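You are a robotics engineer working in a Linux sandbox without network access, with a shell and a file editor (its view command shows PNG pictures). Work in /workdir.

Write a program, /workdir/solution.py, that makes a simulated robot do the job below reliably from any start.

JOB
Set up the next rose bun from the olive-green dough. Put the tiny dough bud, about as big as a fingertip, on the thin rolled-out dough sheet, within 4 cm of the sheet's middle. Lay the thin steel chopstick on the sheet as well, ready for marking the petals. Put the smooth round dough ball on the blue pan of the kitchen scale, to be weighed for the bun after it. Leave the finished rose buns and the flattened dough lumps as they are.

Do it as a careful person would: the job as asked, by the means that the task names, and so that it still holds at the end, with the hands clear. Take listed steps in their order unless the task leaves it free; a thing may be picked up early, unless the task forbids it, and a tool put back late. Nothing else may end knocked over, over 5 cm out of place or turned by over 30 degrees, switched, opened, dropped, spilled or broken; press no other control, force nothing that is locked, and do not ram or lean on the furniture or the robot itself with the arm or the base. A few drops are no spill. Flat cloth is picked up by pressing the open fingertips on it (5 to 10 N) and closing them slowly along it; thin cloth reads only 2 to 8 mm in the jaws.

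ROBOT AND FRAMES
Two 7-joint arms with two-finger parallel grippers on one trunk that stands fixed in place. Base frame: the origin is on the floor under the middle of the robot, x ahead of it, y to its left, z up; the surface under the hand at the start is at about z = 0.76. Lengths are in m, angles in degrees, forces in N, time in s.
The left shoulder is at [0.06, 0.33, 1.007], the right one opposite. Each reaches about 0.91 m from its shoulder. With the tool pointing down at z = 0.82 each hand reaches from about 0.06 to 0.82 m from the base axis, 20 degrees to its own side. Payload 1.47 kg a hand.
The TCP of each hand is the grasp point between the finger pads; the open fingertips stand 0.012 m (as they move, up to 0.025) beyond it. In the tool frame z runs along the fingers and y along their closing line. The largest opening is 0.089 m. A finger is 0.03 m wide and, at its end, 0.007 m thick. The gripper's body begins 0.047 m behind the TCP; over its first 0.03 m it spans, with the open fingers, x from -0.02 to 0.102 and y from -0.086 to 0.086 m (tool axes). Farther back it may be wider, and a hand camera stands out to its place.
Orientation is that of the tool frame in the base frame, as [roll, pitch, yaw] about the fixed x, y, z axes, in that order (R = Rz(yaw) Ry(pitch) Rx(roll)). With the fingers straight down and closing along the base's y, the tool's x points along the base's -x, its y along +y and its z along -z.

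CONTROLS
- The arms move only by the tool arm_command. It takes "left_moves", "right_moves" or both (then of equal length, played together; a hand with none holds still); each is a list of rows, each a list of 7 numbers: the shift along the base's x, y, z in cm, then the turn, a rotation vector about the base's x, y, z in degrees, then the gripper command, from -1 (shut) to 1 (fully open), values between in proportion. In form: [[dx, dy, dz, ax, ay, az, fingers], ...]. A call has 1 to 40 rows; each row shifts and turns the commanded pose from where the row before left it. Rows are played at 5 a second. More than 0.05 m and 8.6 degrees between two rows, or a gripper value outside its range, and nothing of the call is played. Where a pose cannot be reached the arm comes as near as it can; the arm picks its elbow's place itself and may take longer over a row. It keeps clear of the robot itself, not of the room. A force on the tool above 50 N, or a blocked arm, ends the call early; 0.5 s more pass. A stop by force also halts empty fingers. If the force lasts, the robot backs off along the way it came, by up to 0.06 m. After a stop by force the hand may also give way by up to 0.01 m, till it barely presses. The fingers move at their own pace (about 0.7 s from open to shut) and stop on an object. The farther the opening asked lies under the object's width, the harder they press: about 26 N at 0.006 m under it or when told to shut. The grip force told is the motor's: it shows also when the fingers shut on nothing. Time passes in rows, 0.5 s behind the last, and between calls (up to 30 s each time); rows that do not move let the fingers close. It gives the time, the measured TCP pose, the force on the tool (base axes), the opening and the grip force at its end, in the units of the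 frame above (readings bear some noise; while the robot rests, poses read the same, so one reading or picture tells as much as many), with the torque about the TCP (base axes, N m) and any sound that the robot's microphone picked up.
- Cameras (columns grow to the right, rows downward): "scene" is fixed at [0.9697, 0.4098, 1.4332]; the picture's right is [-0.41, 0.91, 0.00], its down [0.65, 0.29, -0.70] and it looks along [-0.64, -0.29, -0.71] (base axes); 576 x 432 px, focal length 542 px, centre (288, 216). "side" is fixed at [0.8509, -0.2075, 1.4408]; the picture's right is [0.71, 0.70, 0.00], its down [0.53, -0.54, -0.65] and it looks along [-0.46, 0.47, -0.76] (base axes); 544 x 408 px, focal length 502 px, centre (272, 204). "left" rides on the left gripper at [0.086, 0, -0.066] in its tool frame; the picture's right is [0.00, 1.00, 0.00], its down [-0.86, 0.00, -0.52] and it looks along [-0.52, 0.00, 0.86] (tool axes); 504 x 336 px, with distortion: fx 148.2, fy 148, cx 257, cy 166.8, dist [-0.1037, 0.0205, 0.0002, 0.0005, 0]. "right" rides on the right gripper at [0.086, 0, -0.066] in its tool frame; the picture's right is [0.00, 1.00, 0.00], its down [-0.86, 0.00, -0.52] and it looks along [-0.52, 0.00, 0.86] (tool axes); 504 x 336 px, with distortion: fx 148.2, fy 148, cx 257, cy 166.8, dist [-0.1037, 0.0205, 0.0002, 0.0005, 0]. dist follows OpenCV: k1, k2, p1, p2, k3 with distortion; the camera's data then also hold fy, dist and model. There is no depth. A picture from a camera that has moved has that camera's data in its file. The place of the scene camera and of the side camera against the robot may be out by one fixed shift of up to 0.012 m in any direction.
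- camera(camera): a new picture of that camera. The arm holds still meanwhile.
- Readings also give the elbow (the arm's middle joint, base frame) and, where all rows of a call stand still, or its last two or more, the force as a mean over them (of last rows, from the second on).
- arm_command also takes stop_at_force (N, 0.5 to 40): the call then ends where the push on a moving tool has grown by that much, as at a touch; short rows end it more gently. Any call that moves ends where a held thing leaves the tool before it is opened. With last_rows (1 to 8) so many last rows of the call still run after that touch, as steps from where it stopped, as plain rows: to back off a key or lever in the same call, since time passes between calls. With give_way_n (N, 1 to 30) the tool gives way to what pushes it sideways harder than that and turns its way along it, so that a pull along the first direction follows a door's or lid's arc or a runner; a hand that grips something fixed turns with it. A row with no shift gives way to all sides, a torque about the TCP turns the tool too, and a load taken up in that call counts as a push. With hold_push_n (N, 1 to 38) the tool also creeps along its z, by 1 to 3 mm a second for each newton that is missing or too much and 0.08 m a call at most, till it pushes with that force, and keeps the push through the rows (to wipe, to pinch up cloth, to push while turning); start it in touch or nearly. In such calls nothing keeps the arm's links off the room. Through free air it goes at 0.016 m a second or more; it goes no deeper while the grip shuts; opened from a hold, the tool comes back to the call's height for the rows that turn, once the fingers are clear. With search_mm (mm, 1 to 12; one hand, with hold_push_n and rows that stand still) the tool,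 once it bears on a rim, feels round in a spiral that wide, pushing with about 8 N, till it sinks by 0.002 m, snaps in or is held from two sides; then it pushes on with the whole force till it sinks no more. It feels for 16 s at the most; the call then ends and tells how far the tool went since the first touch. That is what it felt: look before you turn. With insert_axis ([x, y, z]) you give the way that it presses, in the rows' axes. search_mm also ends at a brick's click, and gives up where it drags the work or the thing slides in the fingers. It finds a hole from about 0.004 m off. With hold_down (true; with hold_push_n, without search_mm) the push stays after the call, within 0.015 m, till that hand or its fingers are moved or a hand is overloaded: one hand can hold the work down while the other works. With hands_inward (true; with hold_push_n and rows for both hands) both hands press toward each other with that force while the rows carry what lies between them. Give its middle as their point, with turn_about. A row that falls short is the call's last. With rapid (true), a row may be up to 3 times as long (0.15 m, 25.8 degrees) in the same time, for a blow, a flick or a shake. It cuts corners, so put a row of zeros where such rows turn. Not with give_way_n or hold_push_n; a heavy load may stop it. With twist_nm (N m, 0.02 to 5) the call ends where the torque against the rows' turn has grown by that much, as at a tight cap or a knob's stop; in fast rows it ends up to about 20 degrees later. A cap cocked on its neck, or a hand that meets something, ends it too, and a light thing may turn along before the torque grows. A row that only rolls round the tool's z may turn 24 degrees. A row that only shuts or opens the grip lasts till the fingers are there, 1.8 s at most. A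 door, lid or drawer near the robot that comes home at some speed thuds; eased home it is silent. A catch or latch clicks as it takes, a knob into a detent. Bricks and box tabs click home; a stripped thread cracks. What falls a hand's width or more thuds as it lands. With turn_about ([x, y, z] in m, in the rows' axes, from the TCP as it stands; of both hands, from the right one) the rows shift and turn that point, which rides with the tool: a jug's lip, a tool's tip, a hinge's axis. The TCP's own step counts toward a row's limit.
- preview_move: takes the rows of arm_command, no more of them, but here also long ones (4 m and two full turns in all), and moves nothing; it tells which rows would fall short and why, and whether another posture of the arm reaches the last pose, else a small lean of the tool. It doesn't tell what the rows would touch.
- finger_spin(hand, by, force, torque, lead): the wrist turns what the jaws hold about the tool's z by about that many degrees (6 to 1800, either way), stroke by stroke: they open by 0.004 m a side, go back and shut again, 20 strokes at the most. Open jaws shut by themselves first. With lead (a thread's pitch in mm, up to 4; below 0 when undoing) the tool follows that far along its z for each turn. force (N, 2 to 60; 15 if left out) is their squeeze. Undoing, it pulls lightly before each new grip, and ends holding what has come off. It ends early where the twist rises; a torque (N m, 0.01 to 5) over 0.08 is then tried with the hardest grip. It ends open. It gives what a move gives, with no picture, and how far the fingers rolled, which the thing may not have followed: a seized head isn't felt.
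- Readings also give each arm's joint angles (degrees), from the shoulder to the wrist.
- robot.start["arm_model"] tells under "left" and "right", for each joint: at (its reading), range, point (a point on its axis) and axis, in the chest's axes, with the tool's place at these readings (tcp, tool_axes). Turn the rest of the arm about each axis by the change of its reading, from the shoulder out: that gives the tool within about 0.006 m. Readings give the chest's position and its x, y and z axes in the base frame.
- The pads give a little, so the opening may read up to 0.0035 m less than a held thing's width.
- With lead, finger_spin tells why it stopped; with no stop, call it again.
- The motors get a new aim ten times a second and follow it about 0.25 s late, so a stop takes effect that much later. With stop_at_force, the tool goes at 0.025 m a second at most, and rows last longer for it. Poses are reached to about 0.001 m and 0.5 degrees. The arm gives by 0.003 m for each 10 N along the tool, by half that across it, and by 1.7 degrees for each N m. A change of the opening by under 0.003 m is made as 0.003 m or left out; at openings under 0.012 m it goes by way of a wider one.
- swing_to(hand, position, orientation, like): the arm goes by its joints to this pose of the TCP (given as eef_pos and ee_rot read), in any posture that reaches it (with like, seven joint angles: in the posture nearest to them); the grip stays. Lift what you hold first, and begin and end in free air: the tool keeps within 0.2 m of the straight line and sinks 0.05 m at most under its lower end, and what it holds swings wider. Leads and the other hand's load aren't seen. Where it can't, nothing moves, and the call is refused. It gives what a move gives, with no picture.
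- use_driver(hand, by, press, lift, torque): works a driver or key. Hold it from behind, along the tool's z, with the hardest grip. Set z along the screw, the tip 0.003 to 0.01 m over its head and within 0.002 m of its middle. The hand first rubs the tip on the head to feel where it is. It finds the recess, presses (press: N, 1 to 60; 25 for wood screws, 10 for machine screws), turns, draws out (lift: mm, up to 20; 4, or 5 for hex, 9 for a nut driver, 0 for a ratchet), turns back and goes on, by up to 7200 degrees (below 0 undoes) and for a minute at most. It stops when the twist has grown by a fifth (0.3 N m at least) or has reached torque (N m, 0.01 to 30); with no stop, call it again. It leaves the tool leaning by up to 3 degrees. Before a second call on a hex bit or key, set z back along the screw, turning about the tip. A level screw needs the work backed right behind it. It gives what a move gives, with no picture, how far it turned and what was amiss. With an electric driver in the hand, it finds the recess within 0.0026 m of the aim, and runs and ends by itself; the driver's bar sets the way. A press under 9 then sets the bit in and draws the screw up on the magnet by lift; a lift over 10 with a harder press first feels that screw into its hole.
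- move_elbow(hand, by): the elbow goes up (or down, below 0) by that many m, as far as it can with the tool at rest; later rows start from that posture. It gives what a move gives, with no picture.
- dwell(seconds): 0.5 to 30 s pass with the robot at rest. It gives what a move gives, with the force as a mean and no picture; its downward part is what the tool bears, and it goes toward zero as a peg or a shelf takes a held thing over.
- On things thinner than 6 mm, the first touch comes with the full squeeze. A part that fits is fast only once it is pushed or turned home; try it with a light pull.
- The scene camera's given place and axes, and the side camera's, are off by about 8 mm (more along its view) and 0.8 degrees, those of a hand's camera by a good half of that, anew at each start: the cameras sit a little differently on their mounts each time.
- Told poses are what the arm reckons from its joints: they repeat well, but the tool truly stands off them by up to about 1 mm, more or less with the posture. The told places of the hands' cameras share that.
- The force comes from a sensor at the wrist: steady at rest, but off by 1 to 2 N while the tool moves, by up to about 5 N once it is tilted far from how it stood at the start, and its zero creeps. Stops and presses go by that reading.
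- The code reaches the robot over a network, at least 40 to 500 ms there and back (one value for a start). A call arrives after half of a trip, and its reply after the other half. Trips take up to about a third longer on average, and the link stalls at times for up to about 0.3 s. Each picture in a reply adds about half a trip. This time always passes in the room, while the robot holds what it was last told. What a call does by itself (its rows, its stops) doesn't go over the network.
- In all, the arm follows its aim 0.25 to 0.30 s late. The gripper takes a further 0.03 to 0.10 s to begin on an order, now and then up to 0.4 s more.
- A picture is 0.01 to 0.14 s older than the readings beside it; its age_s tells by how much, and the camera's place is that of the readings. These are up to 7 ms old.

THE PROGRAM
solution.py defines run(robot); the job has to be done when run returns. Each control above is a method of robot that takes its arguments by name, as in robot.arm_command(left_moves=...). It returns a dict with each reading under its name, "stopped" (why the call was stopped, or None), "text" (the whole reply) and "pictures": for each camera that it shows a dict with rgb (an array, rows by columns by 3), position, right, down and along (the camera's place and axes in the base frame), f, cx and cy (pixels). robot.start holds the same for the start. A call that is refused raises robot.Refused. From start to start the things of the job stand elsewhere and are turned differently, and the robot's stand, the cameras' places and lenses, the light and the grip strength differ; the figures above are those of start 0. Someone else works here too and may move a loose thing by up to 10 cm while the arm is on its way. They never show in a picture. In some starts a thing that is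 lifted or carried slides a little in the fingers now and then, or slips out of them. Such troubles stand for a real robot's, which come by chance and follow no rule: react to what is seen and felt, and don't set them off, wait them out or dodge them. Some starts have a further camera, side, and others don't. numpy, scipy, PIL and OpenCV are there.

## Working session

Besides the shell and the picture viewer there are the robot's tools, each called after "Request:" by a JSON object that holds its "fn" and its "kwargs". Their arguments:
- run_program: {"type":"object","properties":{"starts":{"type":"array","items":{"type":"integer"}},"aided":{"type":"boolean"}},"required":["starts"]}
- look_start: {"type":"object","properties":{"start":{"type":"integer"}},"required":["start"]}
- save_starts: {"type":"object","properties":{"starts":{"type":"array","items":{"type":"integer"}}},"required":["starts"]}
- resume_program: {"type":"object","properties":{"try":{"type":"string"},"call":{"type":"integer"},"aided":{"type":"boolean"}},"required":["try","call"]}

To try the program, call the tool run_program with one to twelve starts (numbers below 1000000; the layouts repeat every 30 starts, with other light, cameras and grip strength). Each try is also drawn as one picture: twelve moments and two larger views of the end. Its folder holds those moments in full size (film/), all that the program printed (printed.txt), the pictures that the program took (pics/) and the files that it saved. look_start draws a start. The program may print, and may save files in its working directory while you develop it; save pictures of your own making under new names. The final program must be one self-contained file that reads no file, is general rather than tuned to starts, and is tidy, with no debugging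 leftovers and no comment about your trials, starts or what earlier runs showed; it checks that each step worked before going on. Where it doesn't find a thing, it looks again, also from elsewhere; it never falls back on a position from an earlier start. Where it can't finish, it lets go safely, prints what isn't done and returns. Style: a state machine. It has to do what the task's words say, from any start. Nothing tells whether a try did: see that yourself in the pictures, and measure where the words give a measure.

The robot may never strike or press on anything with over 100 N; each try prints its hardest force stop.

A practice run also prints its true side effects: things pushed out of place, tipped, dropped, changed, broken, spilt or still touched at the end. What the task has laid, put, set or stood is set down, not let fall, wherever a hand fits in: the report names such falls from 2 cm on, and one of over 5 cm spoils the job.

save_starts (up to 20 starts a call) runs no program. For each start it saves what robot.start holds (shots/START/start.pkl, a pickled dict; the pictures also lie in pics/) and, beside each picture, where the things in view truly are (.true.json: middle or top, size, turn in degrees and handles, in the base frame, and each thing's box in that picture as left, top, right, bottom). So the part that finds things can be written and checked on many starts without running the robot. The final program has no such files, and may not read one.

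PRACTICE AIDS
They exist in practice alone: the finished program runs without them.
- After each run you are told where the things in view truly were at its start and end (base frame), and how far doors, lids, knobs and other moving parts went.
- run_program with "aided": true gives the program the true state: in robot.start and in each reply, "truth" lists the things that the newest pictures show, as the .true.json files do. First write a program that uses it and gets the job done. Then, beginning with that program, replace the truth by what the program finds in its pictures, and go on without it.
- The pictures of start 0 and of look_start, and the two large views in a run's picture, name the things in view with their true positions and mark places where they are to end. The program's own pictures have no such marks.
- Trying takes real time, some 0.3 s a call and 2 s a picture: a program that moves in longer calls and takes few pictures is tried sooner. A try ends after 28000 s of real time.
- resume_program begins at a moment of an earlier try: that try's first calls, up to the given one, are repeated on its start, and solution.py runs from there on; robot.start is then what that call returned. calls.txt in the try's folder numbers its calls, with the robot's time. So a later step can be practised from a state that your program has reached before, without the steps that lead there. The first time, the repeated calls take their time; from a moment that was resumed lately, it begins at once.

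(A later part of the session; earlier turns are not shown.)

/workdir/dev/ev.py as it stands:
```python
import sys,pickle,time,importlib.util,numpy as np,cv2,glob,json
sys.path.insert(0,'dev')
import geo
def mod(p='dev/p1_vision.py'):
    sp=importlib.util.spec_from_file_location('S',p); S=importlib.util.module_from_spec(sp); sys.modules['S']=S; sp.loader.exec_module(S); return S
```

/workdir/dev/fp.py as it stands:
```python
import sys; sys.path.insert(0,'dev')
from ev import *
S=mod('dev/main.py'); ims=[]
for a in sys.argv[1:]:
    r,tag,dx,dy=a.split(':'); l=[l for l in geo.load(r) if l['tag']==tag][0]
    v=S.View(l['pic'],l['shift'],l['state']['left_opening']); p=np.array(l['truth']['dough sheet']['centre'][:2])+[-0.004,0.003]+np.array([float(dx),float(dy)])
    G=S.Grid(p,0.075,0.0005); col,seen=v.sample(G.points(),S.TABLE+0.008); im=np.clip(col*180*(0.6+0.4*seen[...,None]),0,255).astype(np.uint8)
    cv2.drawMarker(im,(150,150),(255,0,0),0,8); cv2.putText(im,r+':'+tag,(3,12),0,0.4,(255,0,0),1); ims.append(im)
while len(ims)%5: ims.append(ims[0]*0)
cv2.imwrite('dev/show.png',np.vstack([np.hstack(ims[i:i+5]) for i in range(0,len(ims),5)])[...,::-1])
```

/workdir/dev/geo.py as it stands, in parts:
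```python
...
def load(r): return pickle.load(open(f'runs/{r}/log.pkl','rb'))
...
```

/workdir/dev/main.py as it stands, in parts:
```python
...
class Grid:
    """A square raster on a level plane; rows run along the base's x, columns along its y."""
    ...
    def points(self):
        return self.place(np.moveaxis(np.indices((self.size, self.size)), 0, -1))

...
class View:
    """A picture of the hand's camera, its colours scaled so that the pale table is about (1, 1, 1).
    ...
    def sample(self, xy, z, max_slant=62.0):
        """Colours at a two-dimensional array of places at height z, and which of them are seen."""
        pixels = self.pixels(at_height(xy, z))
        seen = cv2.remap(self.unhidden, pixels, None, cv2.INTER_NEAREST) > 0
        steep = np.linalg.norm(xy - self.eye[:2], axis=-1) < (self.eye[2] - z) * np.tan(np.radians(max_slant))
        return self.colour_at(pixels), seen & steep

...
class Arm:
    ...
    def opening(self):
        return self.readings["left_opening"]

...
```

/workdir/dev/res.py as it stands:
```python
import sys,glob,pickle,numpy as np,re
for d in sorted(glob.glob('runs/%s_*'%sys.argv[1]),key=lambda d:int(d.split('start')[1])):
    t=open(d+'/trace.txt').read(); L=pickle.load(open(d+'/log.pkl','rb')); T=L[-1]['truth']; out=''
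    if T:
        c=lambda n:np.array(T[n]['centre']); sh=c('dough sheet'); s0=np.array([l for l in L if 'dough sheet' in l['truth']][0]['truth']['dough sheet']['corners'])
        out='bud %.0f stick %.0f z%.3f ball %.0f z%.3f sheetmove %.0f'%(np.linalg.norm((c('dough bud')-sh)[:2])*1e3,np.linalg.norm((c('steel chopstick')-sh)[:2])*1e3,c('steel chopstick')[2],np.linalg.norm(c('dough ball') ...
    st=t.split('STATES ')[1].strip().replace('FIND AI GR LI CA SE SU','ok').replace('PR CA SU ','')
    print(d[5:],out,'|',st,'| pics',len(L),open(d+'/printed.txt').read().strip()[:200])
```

```bash
cd /workdir && python dev/res.py 009; cat runs/009_start100/trace.txt | cut -c1-220 | head -150
```

```text
009_start100  | ok ok ok WI | pics 21 
009_start101  | ok ok ok WI | pics 21 
009_start102  | ok ok ok WI | pics 21 
009_start103  | ok ok ok WI | pics 21 
009_start104  | ok ok ok WI | pics 19 
009_start105  | ok ok ok WI | pics 21 
PREPARE 
    rows 12 [-16.3, -30.7, 3.1, 0.0, 0.0, 0.0] w0.0887 | t 3.1 [0.4319, 0.4015, 1.0077] [-179.9, -0.2, -180.0] F [0.0, -0.5, 0.2] w 0.0887 g 0.1 j7 154  
    swing | t 6.7 [0.4498, 0.2001, 1.0004] [180.0, 0.1, -0.2] F [-0.1, -0.1, 0.2] w 0.0887 g 0.1 j7 19  
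    rows 3 [0.0, -0.0, -0.0, -0.0, -0.1, 0.2] w0.0887 | t 8.1 [0.4506, 0.1998, 0.9991] [180.0, 0.1, -0.1] F [0.1, -0.2, 0.1] w 0.0887 g 0.1 j7 19  
    pic 0_PREPARE_
      find_sheet -> [0.532, 0.2332]
      find_scale -> [0.5501, 0.0189]
CALIBRATE 
    rows 9 [16.1, 3.3, -12.4, -0.0, -0.1, 0.1] w0.0887 | t 11.1 [0.6124, 0.2332, 0.8754] [179.9, -0.2, 0.3] F [0.1, 0.0, 0.2] w 0.0887 g 0.0 j7 8  
    pic 1_CALIBRATE_
      measure_camera_shift -> [-0.0018, 0.0043, 0.0054]
SURVEY 
    rows 7 [-10.1, -8.7, 4.5, 0.1, 0.2, -0.3] w0.0887 | t 13.9 [0.5104, 0.1465, 0.9205] [-179.9, 0.1, 0.0] F [-0.2, -0.2, 0.1] w 0.0887 g 0.1 j7 22  
    pic 2_SURVEY_
      find_sheet -> [0.5258, 0.2333]
      find_scale -> [0.5441, 0.0204]
      find_round dough bud -> xy [0.438, 0.1318] z0.760 s0.89 a0.0
      find_round dough bud -> None
      find_stick -> None
      find_stick -> None
      find_round dough ball -> xy [0.6371, 0.1518] z0.760 s0.88 a0.0
      find_round dough ball -> None
FIND dough bud
    rows 2 [0.0, 0.0, 0.0, 0.0, 0.0, 0.0] w0.0280 | t 17.8 [0.5106, 0.1466, 0.9204] [-179.9, 0.1, 0.0] F [-0.1, -0.1, 0.1] w 0.0276 g 0.0 j7 22  
    rows 7 [-11.8, -1.5, -4.5, -0.1, -0.1, 0.0] w0.0280 | t 20.0 [0.3933, 0.1314, 0.8744] [-179.9, 0.1, -0.1] F [0.3, -0.1, -0.1] w 0.0276 g 0.1 j7 30  
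    pic 3_FIND_bud
      find_round dough bud -> xy [0.4377, 0.1318] z0.760 s0.87 a0.0
      find_round dough bud -> None
      plan_grasp dough bud -> xy [0.4377, 0.1318] yaw0.0 off0.000
AIM dough bud
    rows 4 [4.4, 0.0, 0.1, -0.1, -0.1, 0.1] w0.0280 | t 22.1 [0.4374, 0.1322, 0.8751] [-179.9, 0.1, -0.1] F [-0.3, -0.3, 0.0] w 0.0276 g 0.1 j7 28  
    rows 4 [0.0, -0.0, -3.5, -0.1, -0.1, 0.1] w0.0280 | t 23.8 [0.4373, 0.1317, 0.8401] [179.7, -0.2, -0.1] F [-0.1, -0.5, 0.1] w 0.0276 g 0.1 j7 28  
    pic 4_AIM_bud
      find_round dough bud -> xy [0.4382, 0.1313] z0.760 s0.89 a0.0
GRASP dough bud
    rows 3 [0.1, -0.0, -1.0, 0.3, 0.2, 0.1] w0.0280 | t 25.5 [0.4383, 0.131, 0.83] [-179.9, 0.1, 0.4] F [0.0, -0.4, 0.0] w 0.0276 g 0.0 j7 28  
    rows 12 [-0.0, 0.0, -3.8, 0.0, -0.0, -0.0] w0.0280 | t 28.7 [0.4379, 0.1313, 0.7921] [-179.9, 0.1, 0.4] F [-0.2, -0.3, 0.0] w 0.0276 g 0.0 j7 29  
    rows 11 [0.0, -0.0, -1.6, 0.0, -0.0, -0.0] w0.0280 | t 30.8 [0.4383, 0.1311, 0.784] [-179.9, 0.1, 0.4] F [0.0, 0.2, 0.6] w 0.0276 g 0.3 j7 29 stopped in row 7 (left hand): the force on the tool changed by as much as 
    rows 3 [0.0, 0.0, 0.1, 0.0, -0.0, -0.0] w0.0280 | t 32.2 [0.4381, 0.131, 0.785] [-179.9, 0.1, 0.4] F [0.0, -0.3, 0.2] w 0.0276 g 0.1 j7 29  
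    rows 2 [0.0, 0.0, 0.0, 0.0, 0.0, 0.0] w0.0188 | t 33.6 [0.4381, 0.131, 0.785] [-179.9, 0.1, 0.4] F [0.1, -0.2, 0.1] w 0.0188 g 0.1 j7 29  
    rows 2 [0.0, 0.0, 0.0, 0.0, 0.0, 0.0] w0.0153 | t 34.8 [0.4381, 0.131, 0.785] [-179.9, 0.1, 0.4] F [0.0, -0.2, 0.2] w 0.0148 g 0.0 j7 29  
    rows 2 [0.0, 0.0, 0.0, 0.0, 0.0, 0.0] w0.0118 | t 36.2 [0.4381, 0.131, 0.7851] [-179.9, 0.1, 0.4] F [0.0, 0.0, 0.1] w 0.0097 g 0.4 j7 29  
LIFT dough bud
    rows 4 [0.0, 0.0, 1.5, 0.0, -0.0, -0.0] w0.0118 | t 37.8 [0.4382, 0.1309, 0.8002] [-179.9, 0.1, 0.4] F [0.3, 0.2, -0.3] w 0.0097 g 1.0 j7 29  
    pic 5_LIFT_bud
      dough_in_jaws dough bud -> True
CARRY dough bud
      plan_release dough bud -> xy [0.5258, 0.2333] yaw0.0 off0.000
      way_is_free dough bud -> True
    rows 9 [8.8, 10.2, -0.0, 0.0, -0.0, -0.4] w0.0118 | t 44.8 [0.5257, 0.2336, 0.8004] [-180.0, 0.1, 0.0] F [0.0, 0.1, 0.3] w 0.0097 g 0.0 j7 11  
    pic 6_CARRY_bud
      dough_in_jaws dough bud -> True
      stands_over dough bud -> True
SET_DOWN dough bud
    rows 7 [0.0, 0.0, -1.3, 0.0, 0.0, -0.0] w0.0118 | t 47.4 [0.5255, 0.2336, 0.7872] [-180.0, 0.1, 0.0] F [-0.1, 0.0, 0.2] w 0.0097 g 0.3 j7 11  
    rows 4 [0.0, 0.0, 0.0, 0.0, 0.0, 0.0] w0.0142 | t 49.5 [0.5255, 0.2336, 0.7872] [-180.0, 0.1, 0.0] F [0.0, -0.2, 0.2] w 0.0137 g 0.0 j7 11  
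    rows 4 [0.0, 0.0, 0.0, 0.0, 0.0, 0.0] w0.0280 | t 51.3 [0.5255, 0.2336, 0.7872] [-180.0, 0.1, 0.0] F [-0.1, -0.2, 0.3] w 0.0276 g 0.1 j7 11  
    rows 8 [0.0, 0.0, 5.5, 0.0, 0.0, -0.0] w0.0280 | t 53.7 [0.526, 0.2331, 0.8421] [-180.0, 0.1, 0.0] F [-0.2, 0.1, -0.1] w 0.0276 g 0.0 j7 11  
SURVEY dough bud
    rows 4 [0.0, 0.0, 3.3, 0.0, 0.0, -0.0] w0.0280 | t 55.3 [0.5261, 0.2335, 0.8751] [-180.0, 0.1, 0.0] F [0.0, 0.0, 0.5] w 0.0276 g 0.1 j7 11  
    rows 6 [-2.1, -8.7, 4.5, -0.0, -0.1, 0.0] w0.0280 | t 57.3 [0.5052, 0.1466, 0.9197] [-180.0, -0.2, -0.1] F [-0.2, -0.3, 0.1] w 0.0276 g 0.1 j7 23  
    pic 7_SURVEY_bud
      find_sheet -> [0.5256, 0.2331]
      find_scale -> [0.5438, 0.0206]
      find_round dough bud -> xy [0.5196, 0.2375] z0.760 s0.77 a0.0
      find_round dough bud -> None
      find_stick -> None
      find_stick -> None
      find_round dough ball -> xy [0.6369, 0.1519] z0.760 s0.88 a0.0
      find_round dough ball -> None
FIND chopstick
    rows 2 [0.0, 0.0, 0.0, 0.0, 0.0, 0.0] w0.0150 | t 60.8 [0.5044, 0.1463, 0.9196] [-180.0, -0.2, -0.1] F [-0.1, 0.1, 0.0] w 0.0148 g 0.2 j7 23  
    rows 3 [0.0, 0.1, 0.0, 0.0, 0.2, 0.1] w0.0150 | t 62.2 [0.5053, 0.1471, 0.9198] [-180.0, -0.1, -0.1] F [-0.2, 0.1, 0.3] w 0.0148 g 0.0 j7 22  
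    pic 8_FIND_chopstick
      find_stick -> None
      find_stick -> None
    rows 7 [12.9, -6.0, 0.0, 0.0, 0.1, 0.1] w0.0150 | t 66.1 [0.634, 0.0871, 0.9203] [-179.9, 0.0, 0.0] F [-0.1, -0.3, 0.1] w 0.0148 g 0.0 j7 24  
    pic 9_FIND_chopstick
      find_stick -> xy [0.6919, 0.1226] z0.760 s0.62 a86.1
      find_stick -> None
    rows 4 [1.3, 3.6, -4.5, -0.1, 0.0, 0.0] w0.0150 | t 69.6 [0.6475, 0.1226, 0.8742] [-179.9, 0.0, 0.0] F [0.3, 0.0, 0.4] w 0.0148 g 0.1 j7 20  
    pic 10_FIND_chopstick
      find_stick -> xy [0.693, 0.1226] z0.760 s0.60 a85.8
      find_stick -> xy [0.5638, -0.0419] z0.795 s0.39 a-2.7
      plan_grasp chopstick -> xy [0.693, 0.1226] yaw85.8 off-0.000
AIM chopstick
    rows 14 [4.5, -0.0, 0.1, -0.1, -0.1, 85.8] w0.0150 | t 74.4 [0.6932, 0.1225, 0.8762] [179.8, 0.1, 85.7] F [-0.2, 0.0, 0.4] w 0.0148 g 0.1 j7 99  
    rows 4 [-0.0, 0.0, -3.6, 0.1, 0.2, 0.1] w0.0150 | t 76.0 [0.6932, 0.1228, 0.8396] [180.0, 0.0, 86.2] F [-0.1, 0.0, 0.3] w 0.0148 g 0.1 j7 99  
    pic 11_AIM_chopstick
      find_stick -> xy [0.6909, 0.1089] z0.760 s0.56 a84.3
GRASP chopstick
    rows 3 [-0.1, -0.0, -1.0, 0.0, 0.0, -1.9] w0.0150 | t 77.8 [0.6918, 0.1223, 0.83] [-180.0, 0.1, 84.2] F [0.3, 0.0, 0.4] w 0.0148 g 0.0 j7 97  
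    rows 12 [0.0, 0.0, -3.8, 0.0, 0.0, 0.0] w0.0150 | t 81.0 [0.6919, 0.1227, 0.7923] [-180.0, 0.1, 84.3] F [0.2, -0.1, 0.7] w 0.0148 g 0.1 j7 97  
    rows 11 [0.0, -0.0, -1.6, -0.0, 0.0, 0.0] w0.0150 | t 83.1 [0.6925, 0.1226, 0.7839] [-180.0, 0.0, 84.3] F [-0.7, -0.3, 1.0] w 0.0148 g 0.6 j7 97 stopped in row 7 (left hand): the force on the tool changed by as much 
    rows 3 [0.0, 0.0, -0.1, -0.0, 0.0, 0.0] w0.0150 | t 84.5 [0.6926, 0.1226, 0.7839] [-180.0, 0.0, 84.3] F [-0.5, -0.5, 2.5] w 0.0148 g 0.0 j7 97  
    rows 2 [0.0, 0.0, 0.0, 0.0, 0.0, 0.0] w0.0000 | t 86.0 [0.6922, 0.1226, 0.7835] [-180.0, 0.0, 84.3] F [-0.8, -0.1, 2.1] w 0.0055 g 25.0 j7 97  
LIFT chopstick
    rows 4 [0.0, 0.0, 1.5, -0.0, 0.0, 0.0] w0.0000 | t 87.5 [0.6917, 0.1228, 0.7982] [-180.0, 0.0, 84.3] F [-0.2, -0.3, -0.2] w 0.0055 g 24.8 j7 97  
    pic 12_LIFT_chopstick
CARRY chopstick
      plan_release chopstick -> xy [0.5536, 0.2251] yaw69.3 off-0.000
      way_is_free chopstick -> False
    rows 5 [0.0, 0.0, 3.0, -0.0, 0.0, 0.0] w0.0000 | t 89.8 [0.6919, 0.1228, 0.828] [-180.0, 0.0, 84.3] F [-0.2, -0.3, -0.2] w 0.0055 g 24.5 j7 97  
    rows 11 [-13.8, 10.2, -0.0, 0.0, -0.0, -15.0] w0.0000 | t 98.0 [0.5532, 0.225, 0.8273] [-179.9, 0.0, 69.3] F [0.4, -0.2, 0.6] w 0.0055 g 24.6 j7 77  
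    pic 13_CARRY_chopstick
      stands_over chopstick -> True
SET_DOWN chopstick
    rows 15 [0.0, 0.0, -3.8, -0.0, 0.0, -0.0] w0.0000 | t 102.1 [0.5532, 0.2255, 0.7887] [-179.9, 0.0, 69.3] F [-0.1, 0.0, 0.0] w 0.0055 g 24.8 j7 76  
    rows 4 [0.0, 0.0, 0.0, 0.0, 0.0, 0.0] w0.0100 | t 104.3 [0.5531, 0.2256, 0.7887] [-179.9, 0.0, 69.3] F [0.0, 0.0, 0.0] w 0.0101 g 0.2 j7 76  
    rows 4 [0.0, 0.0, 0.0, 0.0, 0.0, 0.0] w0.0150 | t 106.1 [0.5531, 0.2256, 0.7887] [-179.9, 0.0, 69.3] F [-0.1, 0.1, 0.0] w 0.0148 g 0.1 j7 76  
    rows 8 [0.0, 0.0, 5.3, -0.0, 0.0, -0.0] w0.0150 | t 108.5 [0.5533, 0.2249, 0.8423] [-179.9, 0.0, 69.3] F [0.2, -0.1, 0.4] w 0.0148 g 0.1 j7 77  
SURVEY chopstick
    rows 4 [0.0, 0.0, 3.3, -0.0, 0.0, -0.0] w0.0150 | t 110.1 [0.5528, 0.2249, 0.875] [-179.9, 0.0, 69.3] F [-0.1, 0.1, 0.4] w 0.0148 g 0.2 j7 78  
    rows 12 [-4.8, -7.8, 4.5, -0.1, -0.1, -69.3] w0.0150 | t 113.2 [0.5054, 0.1473, 0.9199] [179.9, -0.1, -0.1] F [0.2, -0.2, 0.1] w 0.0148 g 0.1 j7 22  
    pic 14_SURVEY_chopstick
      find_sheet -> [0.5258, 0.2336]
      find_scale -> [0.5442, 0.0209]
      find_round dough bud -> xy [0.52, 0.2373] z0.760 s0.76 a0.0
      find_round dough bud -> None
      find_stick -> xy [0.5497, 0.2218] z0.760 s0.64 a69.6
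      find_stick -> None
      find_round dough ball -> xy [0.6369, 0.152] z0.760 s0.88 a0.0
      find_round dough ball -> None
FIND dough ball
    rows 2 [0.0, 0.0, 0.0, 0.0, 0.0, 0.0] w0.0580 | t 116.7 [0.5054, 0.1473, 0.9199] [179.9, -0.1, -0.1] F [0.2, 0.0, 0.1] w 0.0583 g 0.0 j7 22  
    rows 6 [8.6, 0.5, -4.5, 0.1, 0.1, 0.1] w0.0580 | t 118.7 [0.5912, 0.1523, 0.8751] [179.9, -0.1, -0.1] F [-0.1, -0.2, -0.2] w 0.0583 g 0.0 j7 17  
    pic 15_FIND_ball
      find_round dough ball -> xy [0.638, 0.1517] z0.760 s0.90 a0.0
      find_round dough ball -> None
      plan_grasp dough ball -> xy [0.638, 0.1517] yaw0.0 off0.000
AIM dough ball
    rows 4 [4.7, -0.1, -0.0, 0.1, 0.1, 0.1] w0.0580 | t 120.8 [0.6383, 0.1517, 0.8751] [-179.8, 0.3, -0.1] F [-0.2, -0.1, 0.1] w 0.0583 g 0.1 j7 15  
    rows 4 [-0.0, -0.0, -3.5, -0.2, -0.3, 0.1] w0.0580 | t 122.3 [0.638, 0.1518, 0.8402] [179.9, -0.1, 0.3] F [-0.3, 0.1, 0.1] w 0.0583 g 0.1 j7 15  
    pic 16_AIM_ball
      find_round dough ball -> xy [0.6383, 0.1513] z0.760 s0.91 a0.0
GRASP dough ball
    rows 3 [0.0, -0.0, -1.0, 0.1, 0.1, -0.3] w0.0580 | t 124.1 [0.6378, 0.151, 0.8299] [179.9, -0.1, -0.2] F [0.0, -0.2, 0.2] w 0.0583 g 0.0 j7 15  
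    rows 12 [0.1, 0.0, -3.8, -0.0, -0.0, 0.0] w0.0580 | t 127.3 [0.6392, 0.1508, 0.7919] [179.9, -0.1, -0.2] F [-0.1, -0.1, 0.3] w 0.0583 g 0.0 j7 15  
    rows 10 [-0.1, 0.1, -1.6, -0.0, -0.0, 0.0] w0.0580 | t 129.6 [0.6388, 0.1515, 0.7803] [179.9, -0.1, -0.2] F [-0.7, 0.3, 0.4] w 0.0583 g 0.2 j7 15 stopped in row 8 (left hand): the force on the tool changed by as much
    rows 3 [0.0, 0.0, 0.6, -0.0, -0.0, 0.0] w0.0580 | t 131.0 [0.6389, 0.1514, 0.786] [179.9, -0.1, -0.2] F [0.0, 0.2, 0.2] w 0.0583 g 0.0 j7 15  
    rows 2 [0.0, 0.0, 0.0, 0.0, 0.0, 0.0] w0.0460 | t 132.4 [0.6389, 0.1513, 0.7859] [179.9, -0.1, -0.2] F [0.0, 0.1, 0.3] w 0.0464 g 0.1 j7 15  
    rows 2 [0.0, 0.0, 0.0, 0.0, 0.0, 0.0] w0.0425 | t 133.6 [0.6389, 0.1513, 0.786] [179.9, -0.1, -0.2] F [0.0, -0.1, 0.2] w 0.0424 g 0.3 j7 15  
    rows 2 [0.0, 0.0, 0.0, 0.0, 0.0, 0.0] w0.0390 | t 135.0 [0.6389, 0.1513, 0.786] [179.9, -0.1, -0.2] F [0.0, -0.1, 0.4] w 0.0376 g 0.5 j7 15  
LIFT dough ball
    rows 4 [0.0, 0.0, 1.5, -0.0, -0.0, 0.0] w0.0390 | t 136.6 [0.6388, 0.1516, 0.8012] [179.9, -0.1, -0.2] F [-0.1, -0.4, -0.6] w 0.0376 g 0.6 j7 15  
    pic 17_LIFT_ball
      dough_in_jaws dough ball -> True
CARRY dough ball
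      plan_release dough ball -> xy [0.5442, 0.0209] yaw0.0 off0.000
      way_is_free dough ball -> False
```

View /workdir/runs/009_start102/film.png

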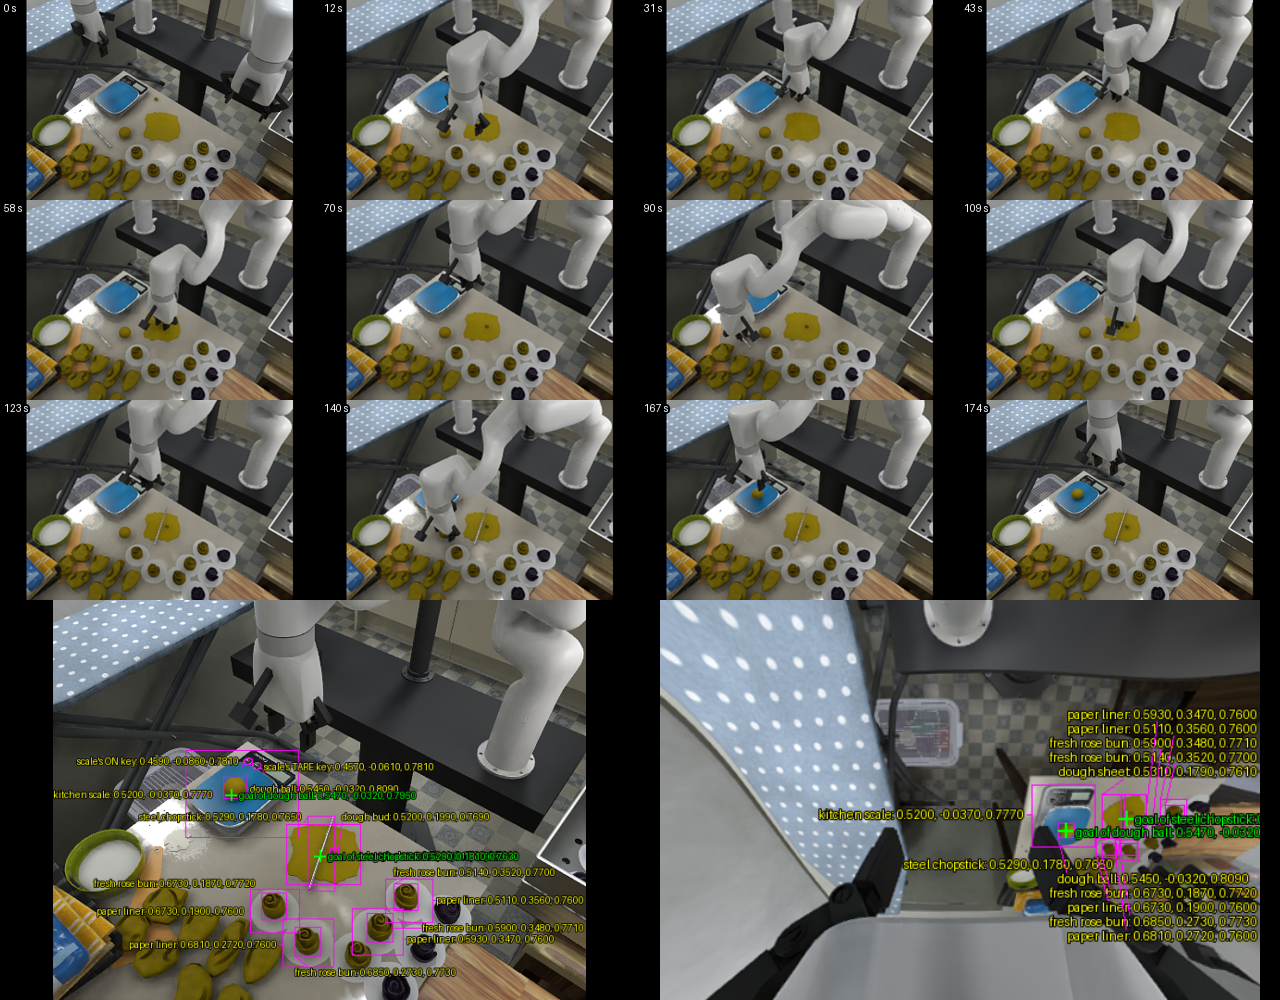

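```bash
cd /workdir && ls runs/009_start100 runs/009_start100/film | head -40; grep -h -A1 "pic .*AIM" runs/009_*/trace.txt | grep find_ | cut -c1-100; grep -h "find_stick -> xy.*z0.795" runs/00[789]_*/trace.txt
```

```text
runs/009_start100:
calls.txt
film
film.png
log.pkl
pics
printed.txt
solution.py
trace.txt

runs/009_start100/film:
00_0s.png
01_14s.png
02_31s.png
03_45s.png
04_57s.png
05_70s.png
06_90s.png
07_104s.png
08_117s.png
09_131s.png
10_154s.png
11_161s.png
      find_round dough bud -> xy [0.4382, 0.1313] z0.760 s0.89 a0.0
      find_stick -> xy [0.6909, 0.1089] z0.760 s0.56 a84.3
      find_round dough ball -> xy [0.6383, 0.1513] z0.760 s0.91 a0.0
      find_round dough bud -> xy [0.3885, 0.0797] z0.760 s0.88 a0.0
      find_stick -> xy [0.6498, 0.0598] z0.760 s0.66 a93.5
      find_round dough ball -> xy [0.5885, 0.0993] z0.760 s0.89 a0.0
      find_round dough bud -> xy [0.4385, 0.0809] z0.760 s0.90 a0.0
      find_stick -> xy [0.6986, 0.0144] z0.760 s0.52 a83.4
      find_round dough ball -> xy [0.6391, 0.1004] z0.760 s0.90 a0.0
      find_round dough bud -> xy [0.3387, 0.0799] z0.760 s0.89 a0.0
      find_stick -> xy [0.5851, 0.0159] z0.760 s0.62 a94.6
      find_round dough ball -> xy [0.539, 0.1] z0.760 s0.89 a0.0
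      find_round dough bud -> xy [0.3883, 0.0799] z0.760 s0.88 a0.0
      find_stick -> xy [0.6313, 0.0203] z0.760 s0.33 a88.2
      find_round dough ball -> xy [0.5888, 0.1002] z0.760 s0.90 a0.0
      find_round dough bud -> xy [0.3387, 0.0797] z0.760 s0.89 a0.0
      find_stick -> xy [0.6051, -0.0131] z0.760 s0.56 a87.9
      find_round dough ball -> xy [0.5386, 0.0996] z0.760 s0.90 a0.0
      find_stick -> xy [0.5638, -0.0419] z0.795 s0.39 a-2.7
      find_stick -> xy [0.4801, -0.1029] z0.795 s0.21 a0.0
```

```bash
cd /workdir && time python dev/pstat.py 007 008
```

```text
('chopstick', 'neg') 174 [0.   0.01 0.03 0.06 0.37] 
      0.37 008_start5:13_FIND_ball [-0.007 -0.281]
      0.32 008_start14:14_FIND_ball [ 0.   -0.28]
      0.31 008_start11:15_FIND_ball [ 0.001 -0.283]
      0.29 008_start6:13_FIND_ball [-0.    -0.282]
      0.23 008_start7:3_FIND_bud [-0.176 -0.219]
('chopstick', 'pos') 27 [0.44 0.45 0.54 0.57 0.68] maxerr 19.2
      0.44 008_start6:7_SURVEY_bud [-0.002 -0.001]
      0.45 007_start20:2_SURVEY_ [-0.004  0.019]
      0.47 008_start6:2_SURVEY_ [-0.002 -0.001]
      0.48 007_start20:8_FIND_chopstick [-0.002 -0.001]
      0.48 008_start13:9_FIND_chopstick [ 0.    -0.001]
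('chopstick', 'pos_sheet') 26 [0.46 0.56 0.59 0.63 0.73] maxerr 11.6
      0.46 008_start2:13_FIND_ball [-0.003  0.   ]
      0.56 008_start7:17_SURVEY_ball [-0.006 -0.   ]
      0.57 008_start1:14_SURVEY_chopstick [0.006 0.01 ]
      0.57 008_start1:19_SURVEY_ball [0.001 0.004]
      0.57 007_start12:19_SURVEY_ball [-0.001  0.002]
('dough ball', 'neg') 9 [0.7  0.7  0.71 0.74 0.85] 
      0.85 008_start11:15_FIND_ball [0.061 0.163]
      0.79 008_start11:10_FIND_chopstick [0.155 0.092]
      0.74 008_start13:9_FIND_chopstick [0.208 0.048]
      0.74 008_start14:9_FIND_chopstick [0.209 0.046]
      0.74 008_start11:9_FIND_chopstick [0.155 0.09 ]
('dough ball', 'pos') 69 [0.78 0.87 0.88 0.88 0.91] maxerr 3.8
      0.78 008_start11:10_FIND_chopstick [ 0.    -0.001]
      0.87 008_start7:2_SURVEY_ [-0.002  0.001]
      0.87 008_start11:7_SURVEY_bud [-0.    -0.001]
      0.87 008_start7:7_SURVEY_bud [-0.002  0.   ]
      0.87 008_start13:14_SURVEY_chopstick [ 0.    -0.001]
('dough ball', 'pos_pan') 12 [0.88 0.89 0.89 0.9  0.9 ] maxerr 3.6
      0.88 008_start14:18_SURVEY_ball [0. 0.]
      0.89 008_start6:17_SURVEY_ball [-0.003 -0.001]
      0.89 008_start5:17_SURVEY_ball [-0.002 -0.   ]
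      0.89 007_start12:19_SURVEY_ball [-0.002  0.001]
      0.89 007_start20:17_SURVEY_ball [-0.004 -0.   ]
('dough bud', 'neg') 18 [0.4  0.42 0.48 0.56 0.76] 
      0.76 008_start5:13_FIND_ball [ 0.219 -0.054]
      0.73 008_start6:8_FIND_chopstick [ 0.22  -0.051]
      0.72 008_start4:12_SURVEY_chopstick [ 0.013 -0.066]
      0.70 008_start4:17_SURVEY_ball [ 0.012 -0.066]
      0.68 008_start9:12_SURVEY_chopstick [0.036 0.051]
('dough bud', 'pos') 24 [0.84 0.85 0.86 0.87 0.89] maxerr 4.3
      0.84 007_start20:3_FIND_bud [-0.002 -0.   ]
      0.85 008_start9:3_FIND_bud [-0.002  0.   ]
      0.85 008_start11:3_FIND_bud [-0.001 -0.001]
      0.86 008_start2:2_SURVEY_ [-0.001 -0.002]
      0.86 008_start13:2_SURVEY_ [ 0. -0.]
('dough bud', 'pos_sheet') 56 [0.   0.57 0.65 0.72 0.84] maxerr 15.7
      0.00 008_start11:10_FIND_chopstick None
      0.45 008_start1:10_FIND_chopstick [ 0.003 -0.002]
      0.56 007_start20:12_SURVEY_chopstick [-0.002  0.003]
      0.58 007_start20:17_SURVEY_ball [-0.002  0.002]
      0.59 008_start11:8_FIND_chopstick [ 0.001 -0.003]
real	1m30.793s
user	2m52.060s
sys	0m6.168s
```

```bash
cd /workdir && cat > dev/ortho.py <<'E'
import sys; sys.path.insert(0,'dev')
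from ev import *
# usage: half step run:tag:x:y:z ...
S=mod('dev/main.py'); ims=[]; half,step=map(float,sys.argv[1:3])
for a in sys.argv[3:]:
    r,tag,x,y,z=a.split(':'); l=[l for l in geo.load(r) if l['tag']==tag][0]
    v=S.View(l['pic'],l['shift'],l['state']['left_opening']); p=np.array([float(x),float(y)])
    G=S.Grid(p,half,step); col,seen=v.sample(G.points(),float(z)); im=np.clip(col*180*(0.6+0.4*seen[...,None]),0,255).astype(np.uint8)
    c=G.size//2; cv2.drawMarker(im,(c,c),(255,0,0),0,8); cv2.putText(im,r+':'+tag,(3,12),0,0.4,(255,0,0),1); ims.append(im)
n=max(1,1400//ims[0].shape[1]); n=min(n,len(ims))
while len(ims)%n: ims.append(ims[0]*0)
cv2.imwrite('dev/show.png',np.vstack([np.hstack(ims[i:i+n]) for i in range(0,len(ims),n)])[...,::-1])
E
python dev/ortho.py 0.11 0.0005 009_start100:10_FIND_chopstick:0.5638:-0.0419:0.798 009_start104:9_AIM_chopstick:0.6313:0.0203:0.763 009_start104:8_FIND_chopstick:0.6313:0.0203:0.763; grep "pic" runs/009_start104/trace.txt | tr '\n' ' '
```

```text
    pic 0_PREPARE_     pic 1_CALIBRATE_     pic 2_SURVEY_     pic 3_FIND_bud     pic 4_AIM_bud     pic 5_LIFT_bud     pic 6_CARRY_bud     pic 7_SURVEY_bud     pic 8_FIND_chopstick     pic 9_AIM_chopstick     pic 10_LIFT_chopstick     pic 11_CARRY_chopstick     pic 12_SURVEY_chopstick     pic 13_FIND_ball     pic 14_AIM_ball     pic 15_LIFT_ball     pic 16_CARRY_ball     pic 17_SURVEY_ball     pic 18_END_ball 
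```

View /workdir/dev/show.png

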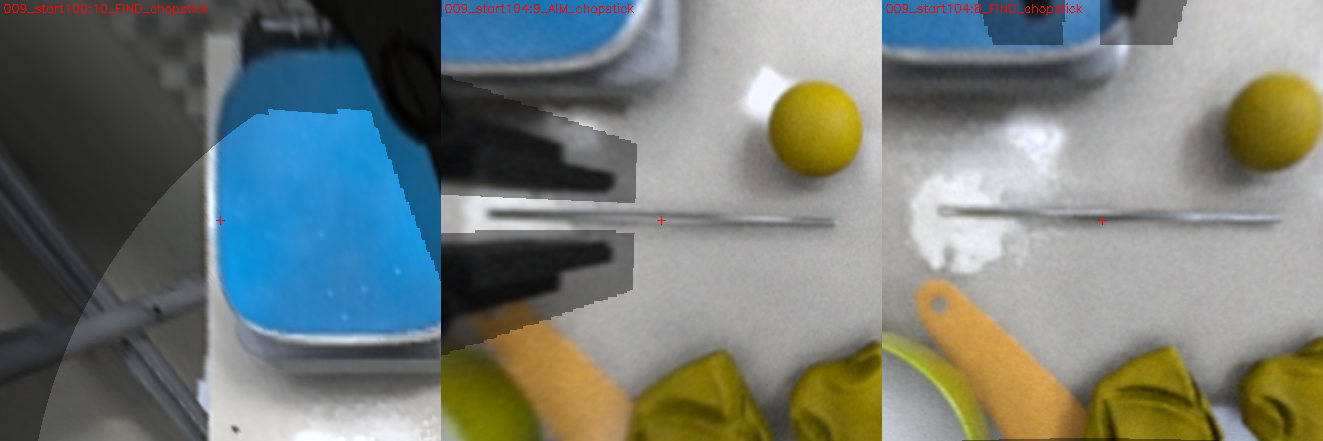

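```bash
cd /workdir && python dev/fp.py 008_start11:15_FIND_ball:0.061:0.163 008_start11:10_FIND_chopstick:0.155:0.092 008_start13:9_FIND_chopstick:0.208:0.048 008_start11:10_FIND_chopstick:0:0 008_start1:10_FIND_chopstick:0:0 008_start5:13_FIND_ball:0.219:-0.054 008_start6:8_FIND_chopstick:0.22:-0.051 008_start4:12_SURVEY_chopstick:0.013:-0.066 008_start9:12_SURVEY_chopstick:0.036:0.051 007_start20:12_SURVEY_chopstick:0:0
```

```text
(no output)
```

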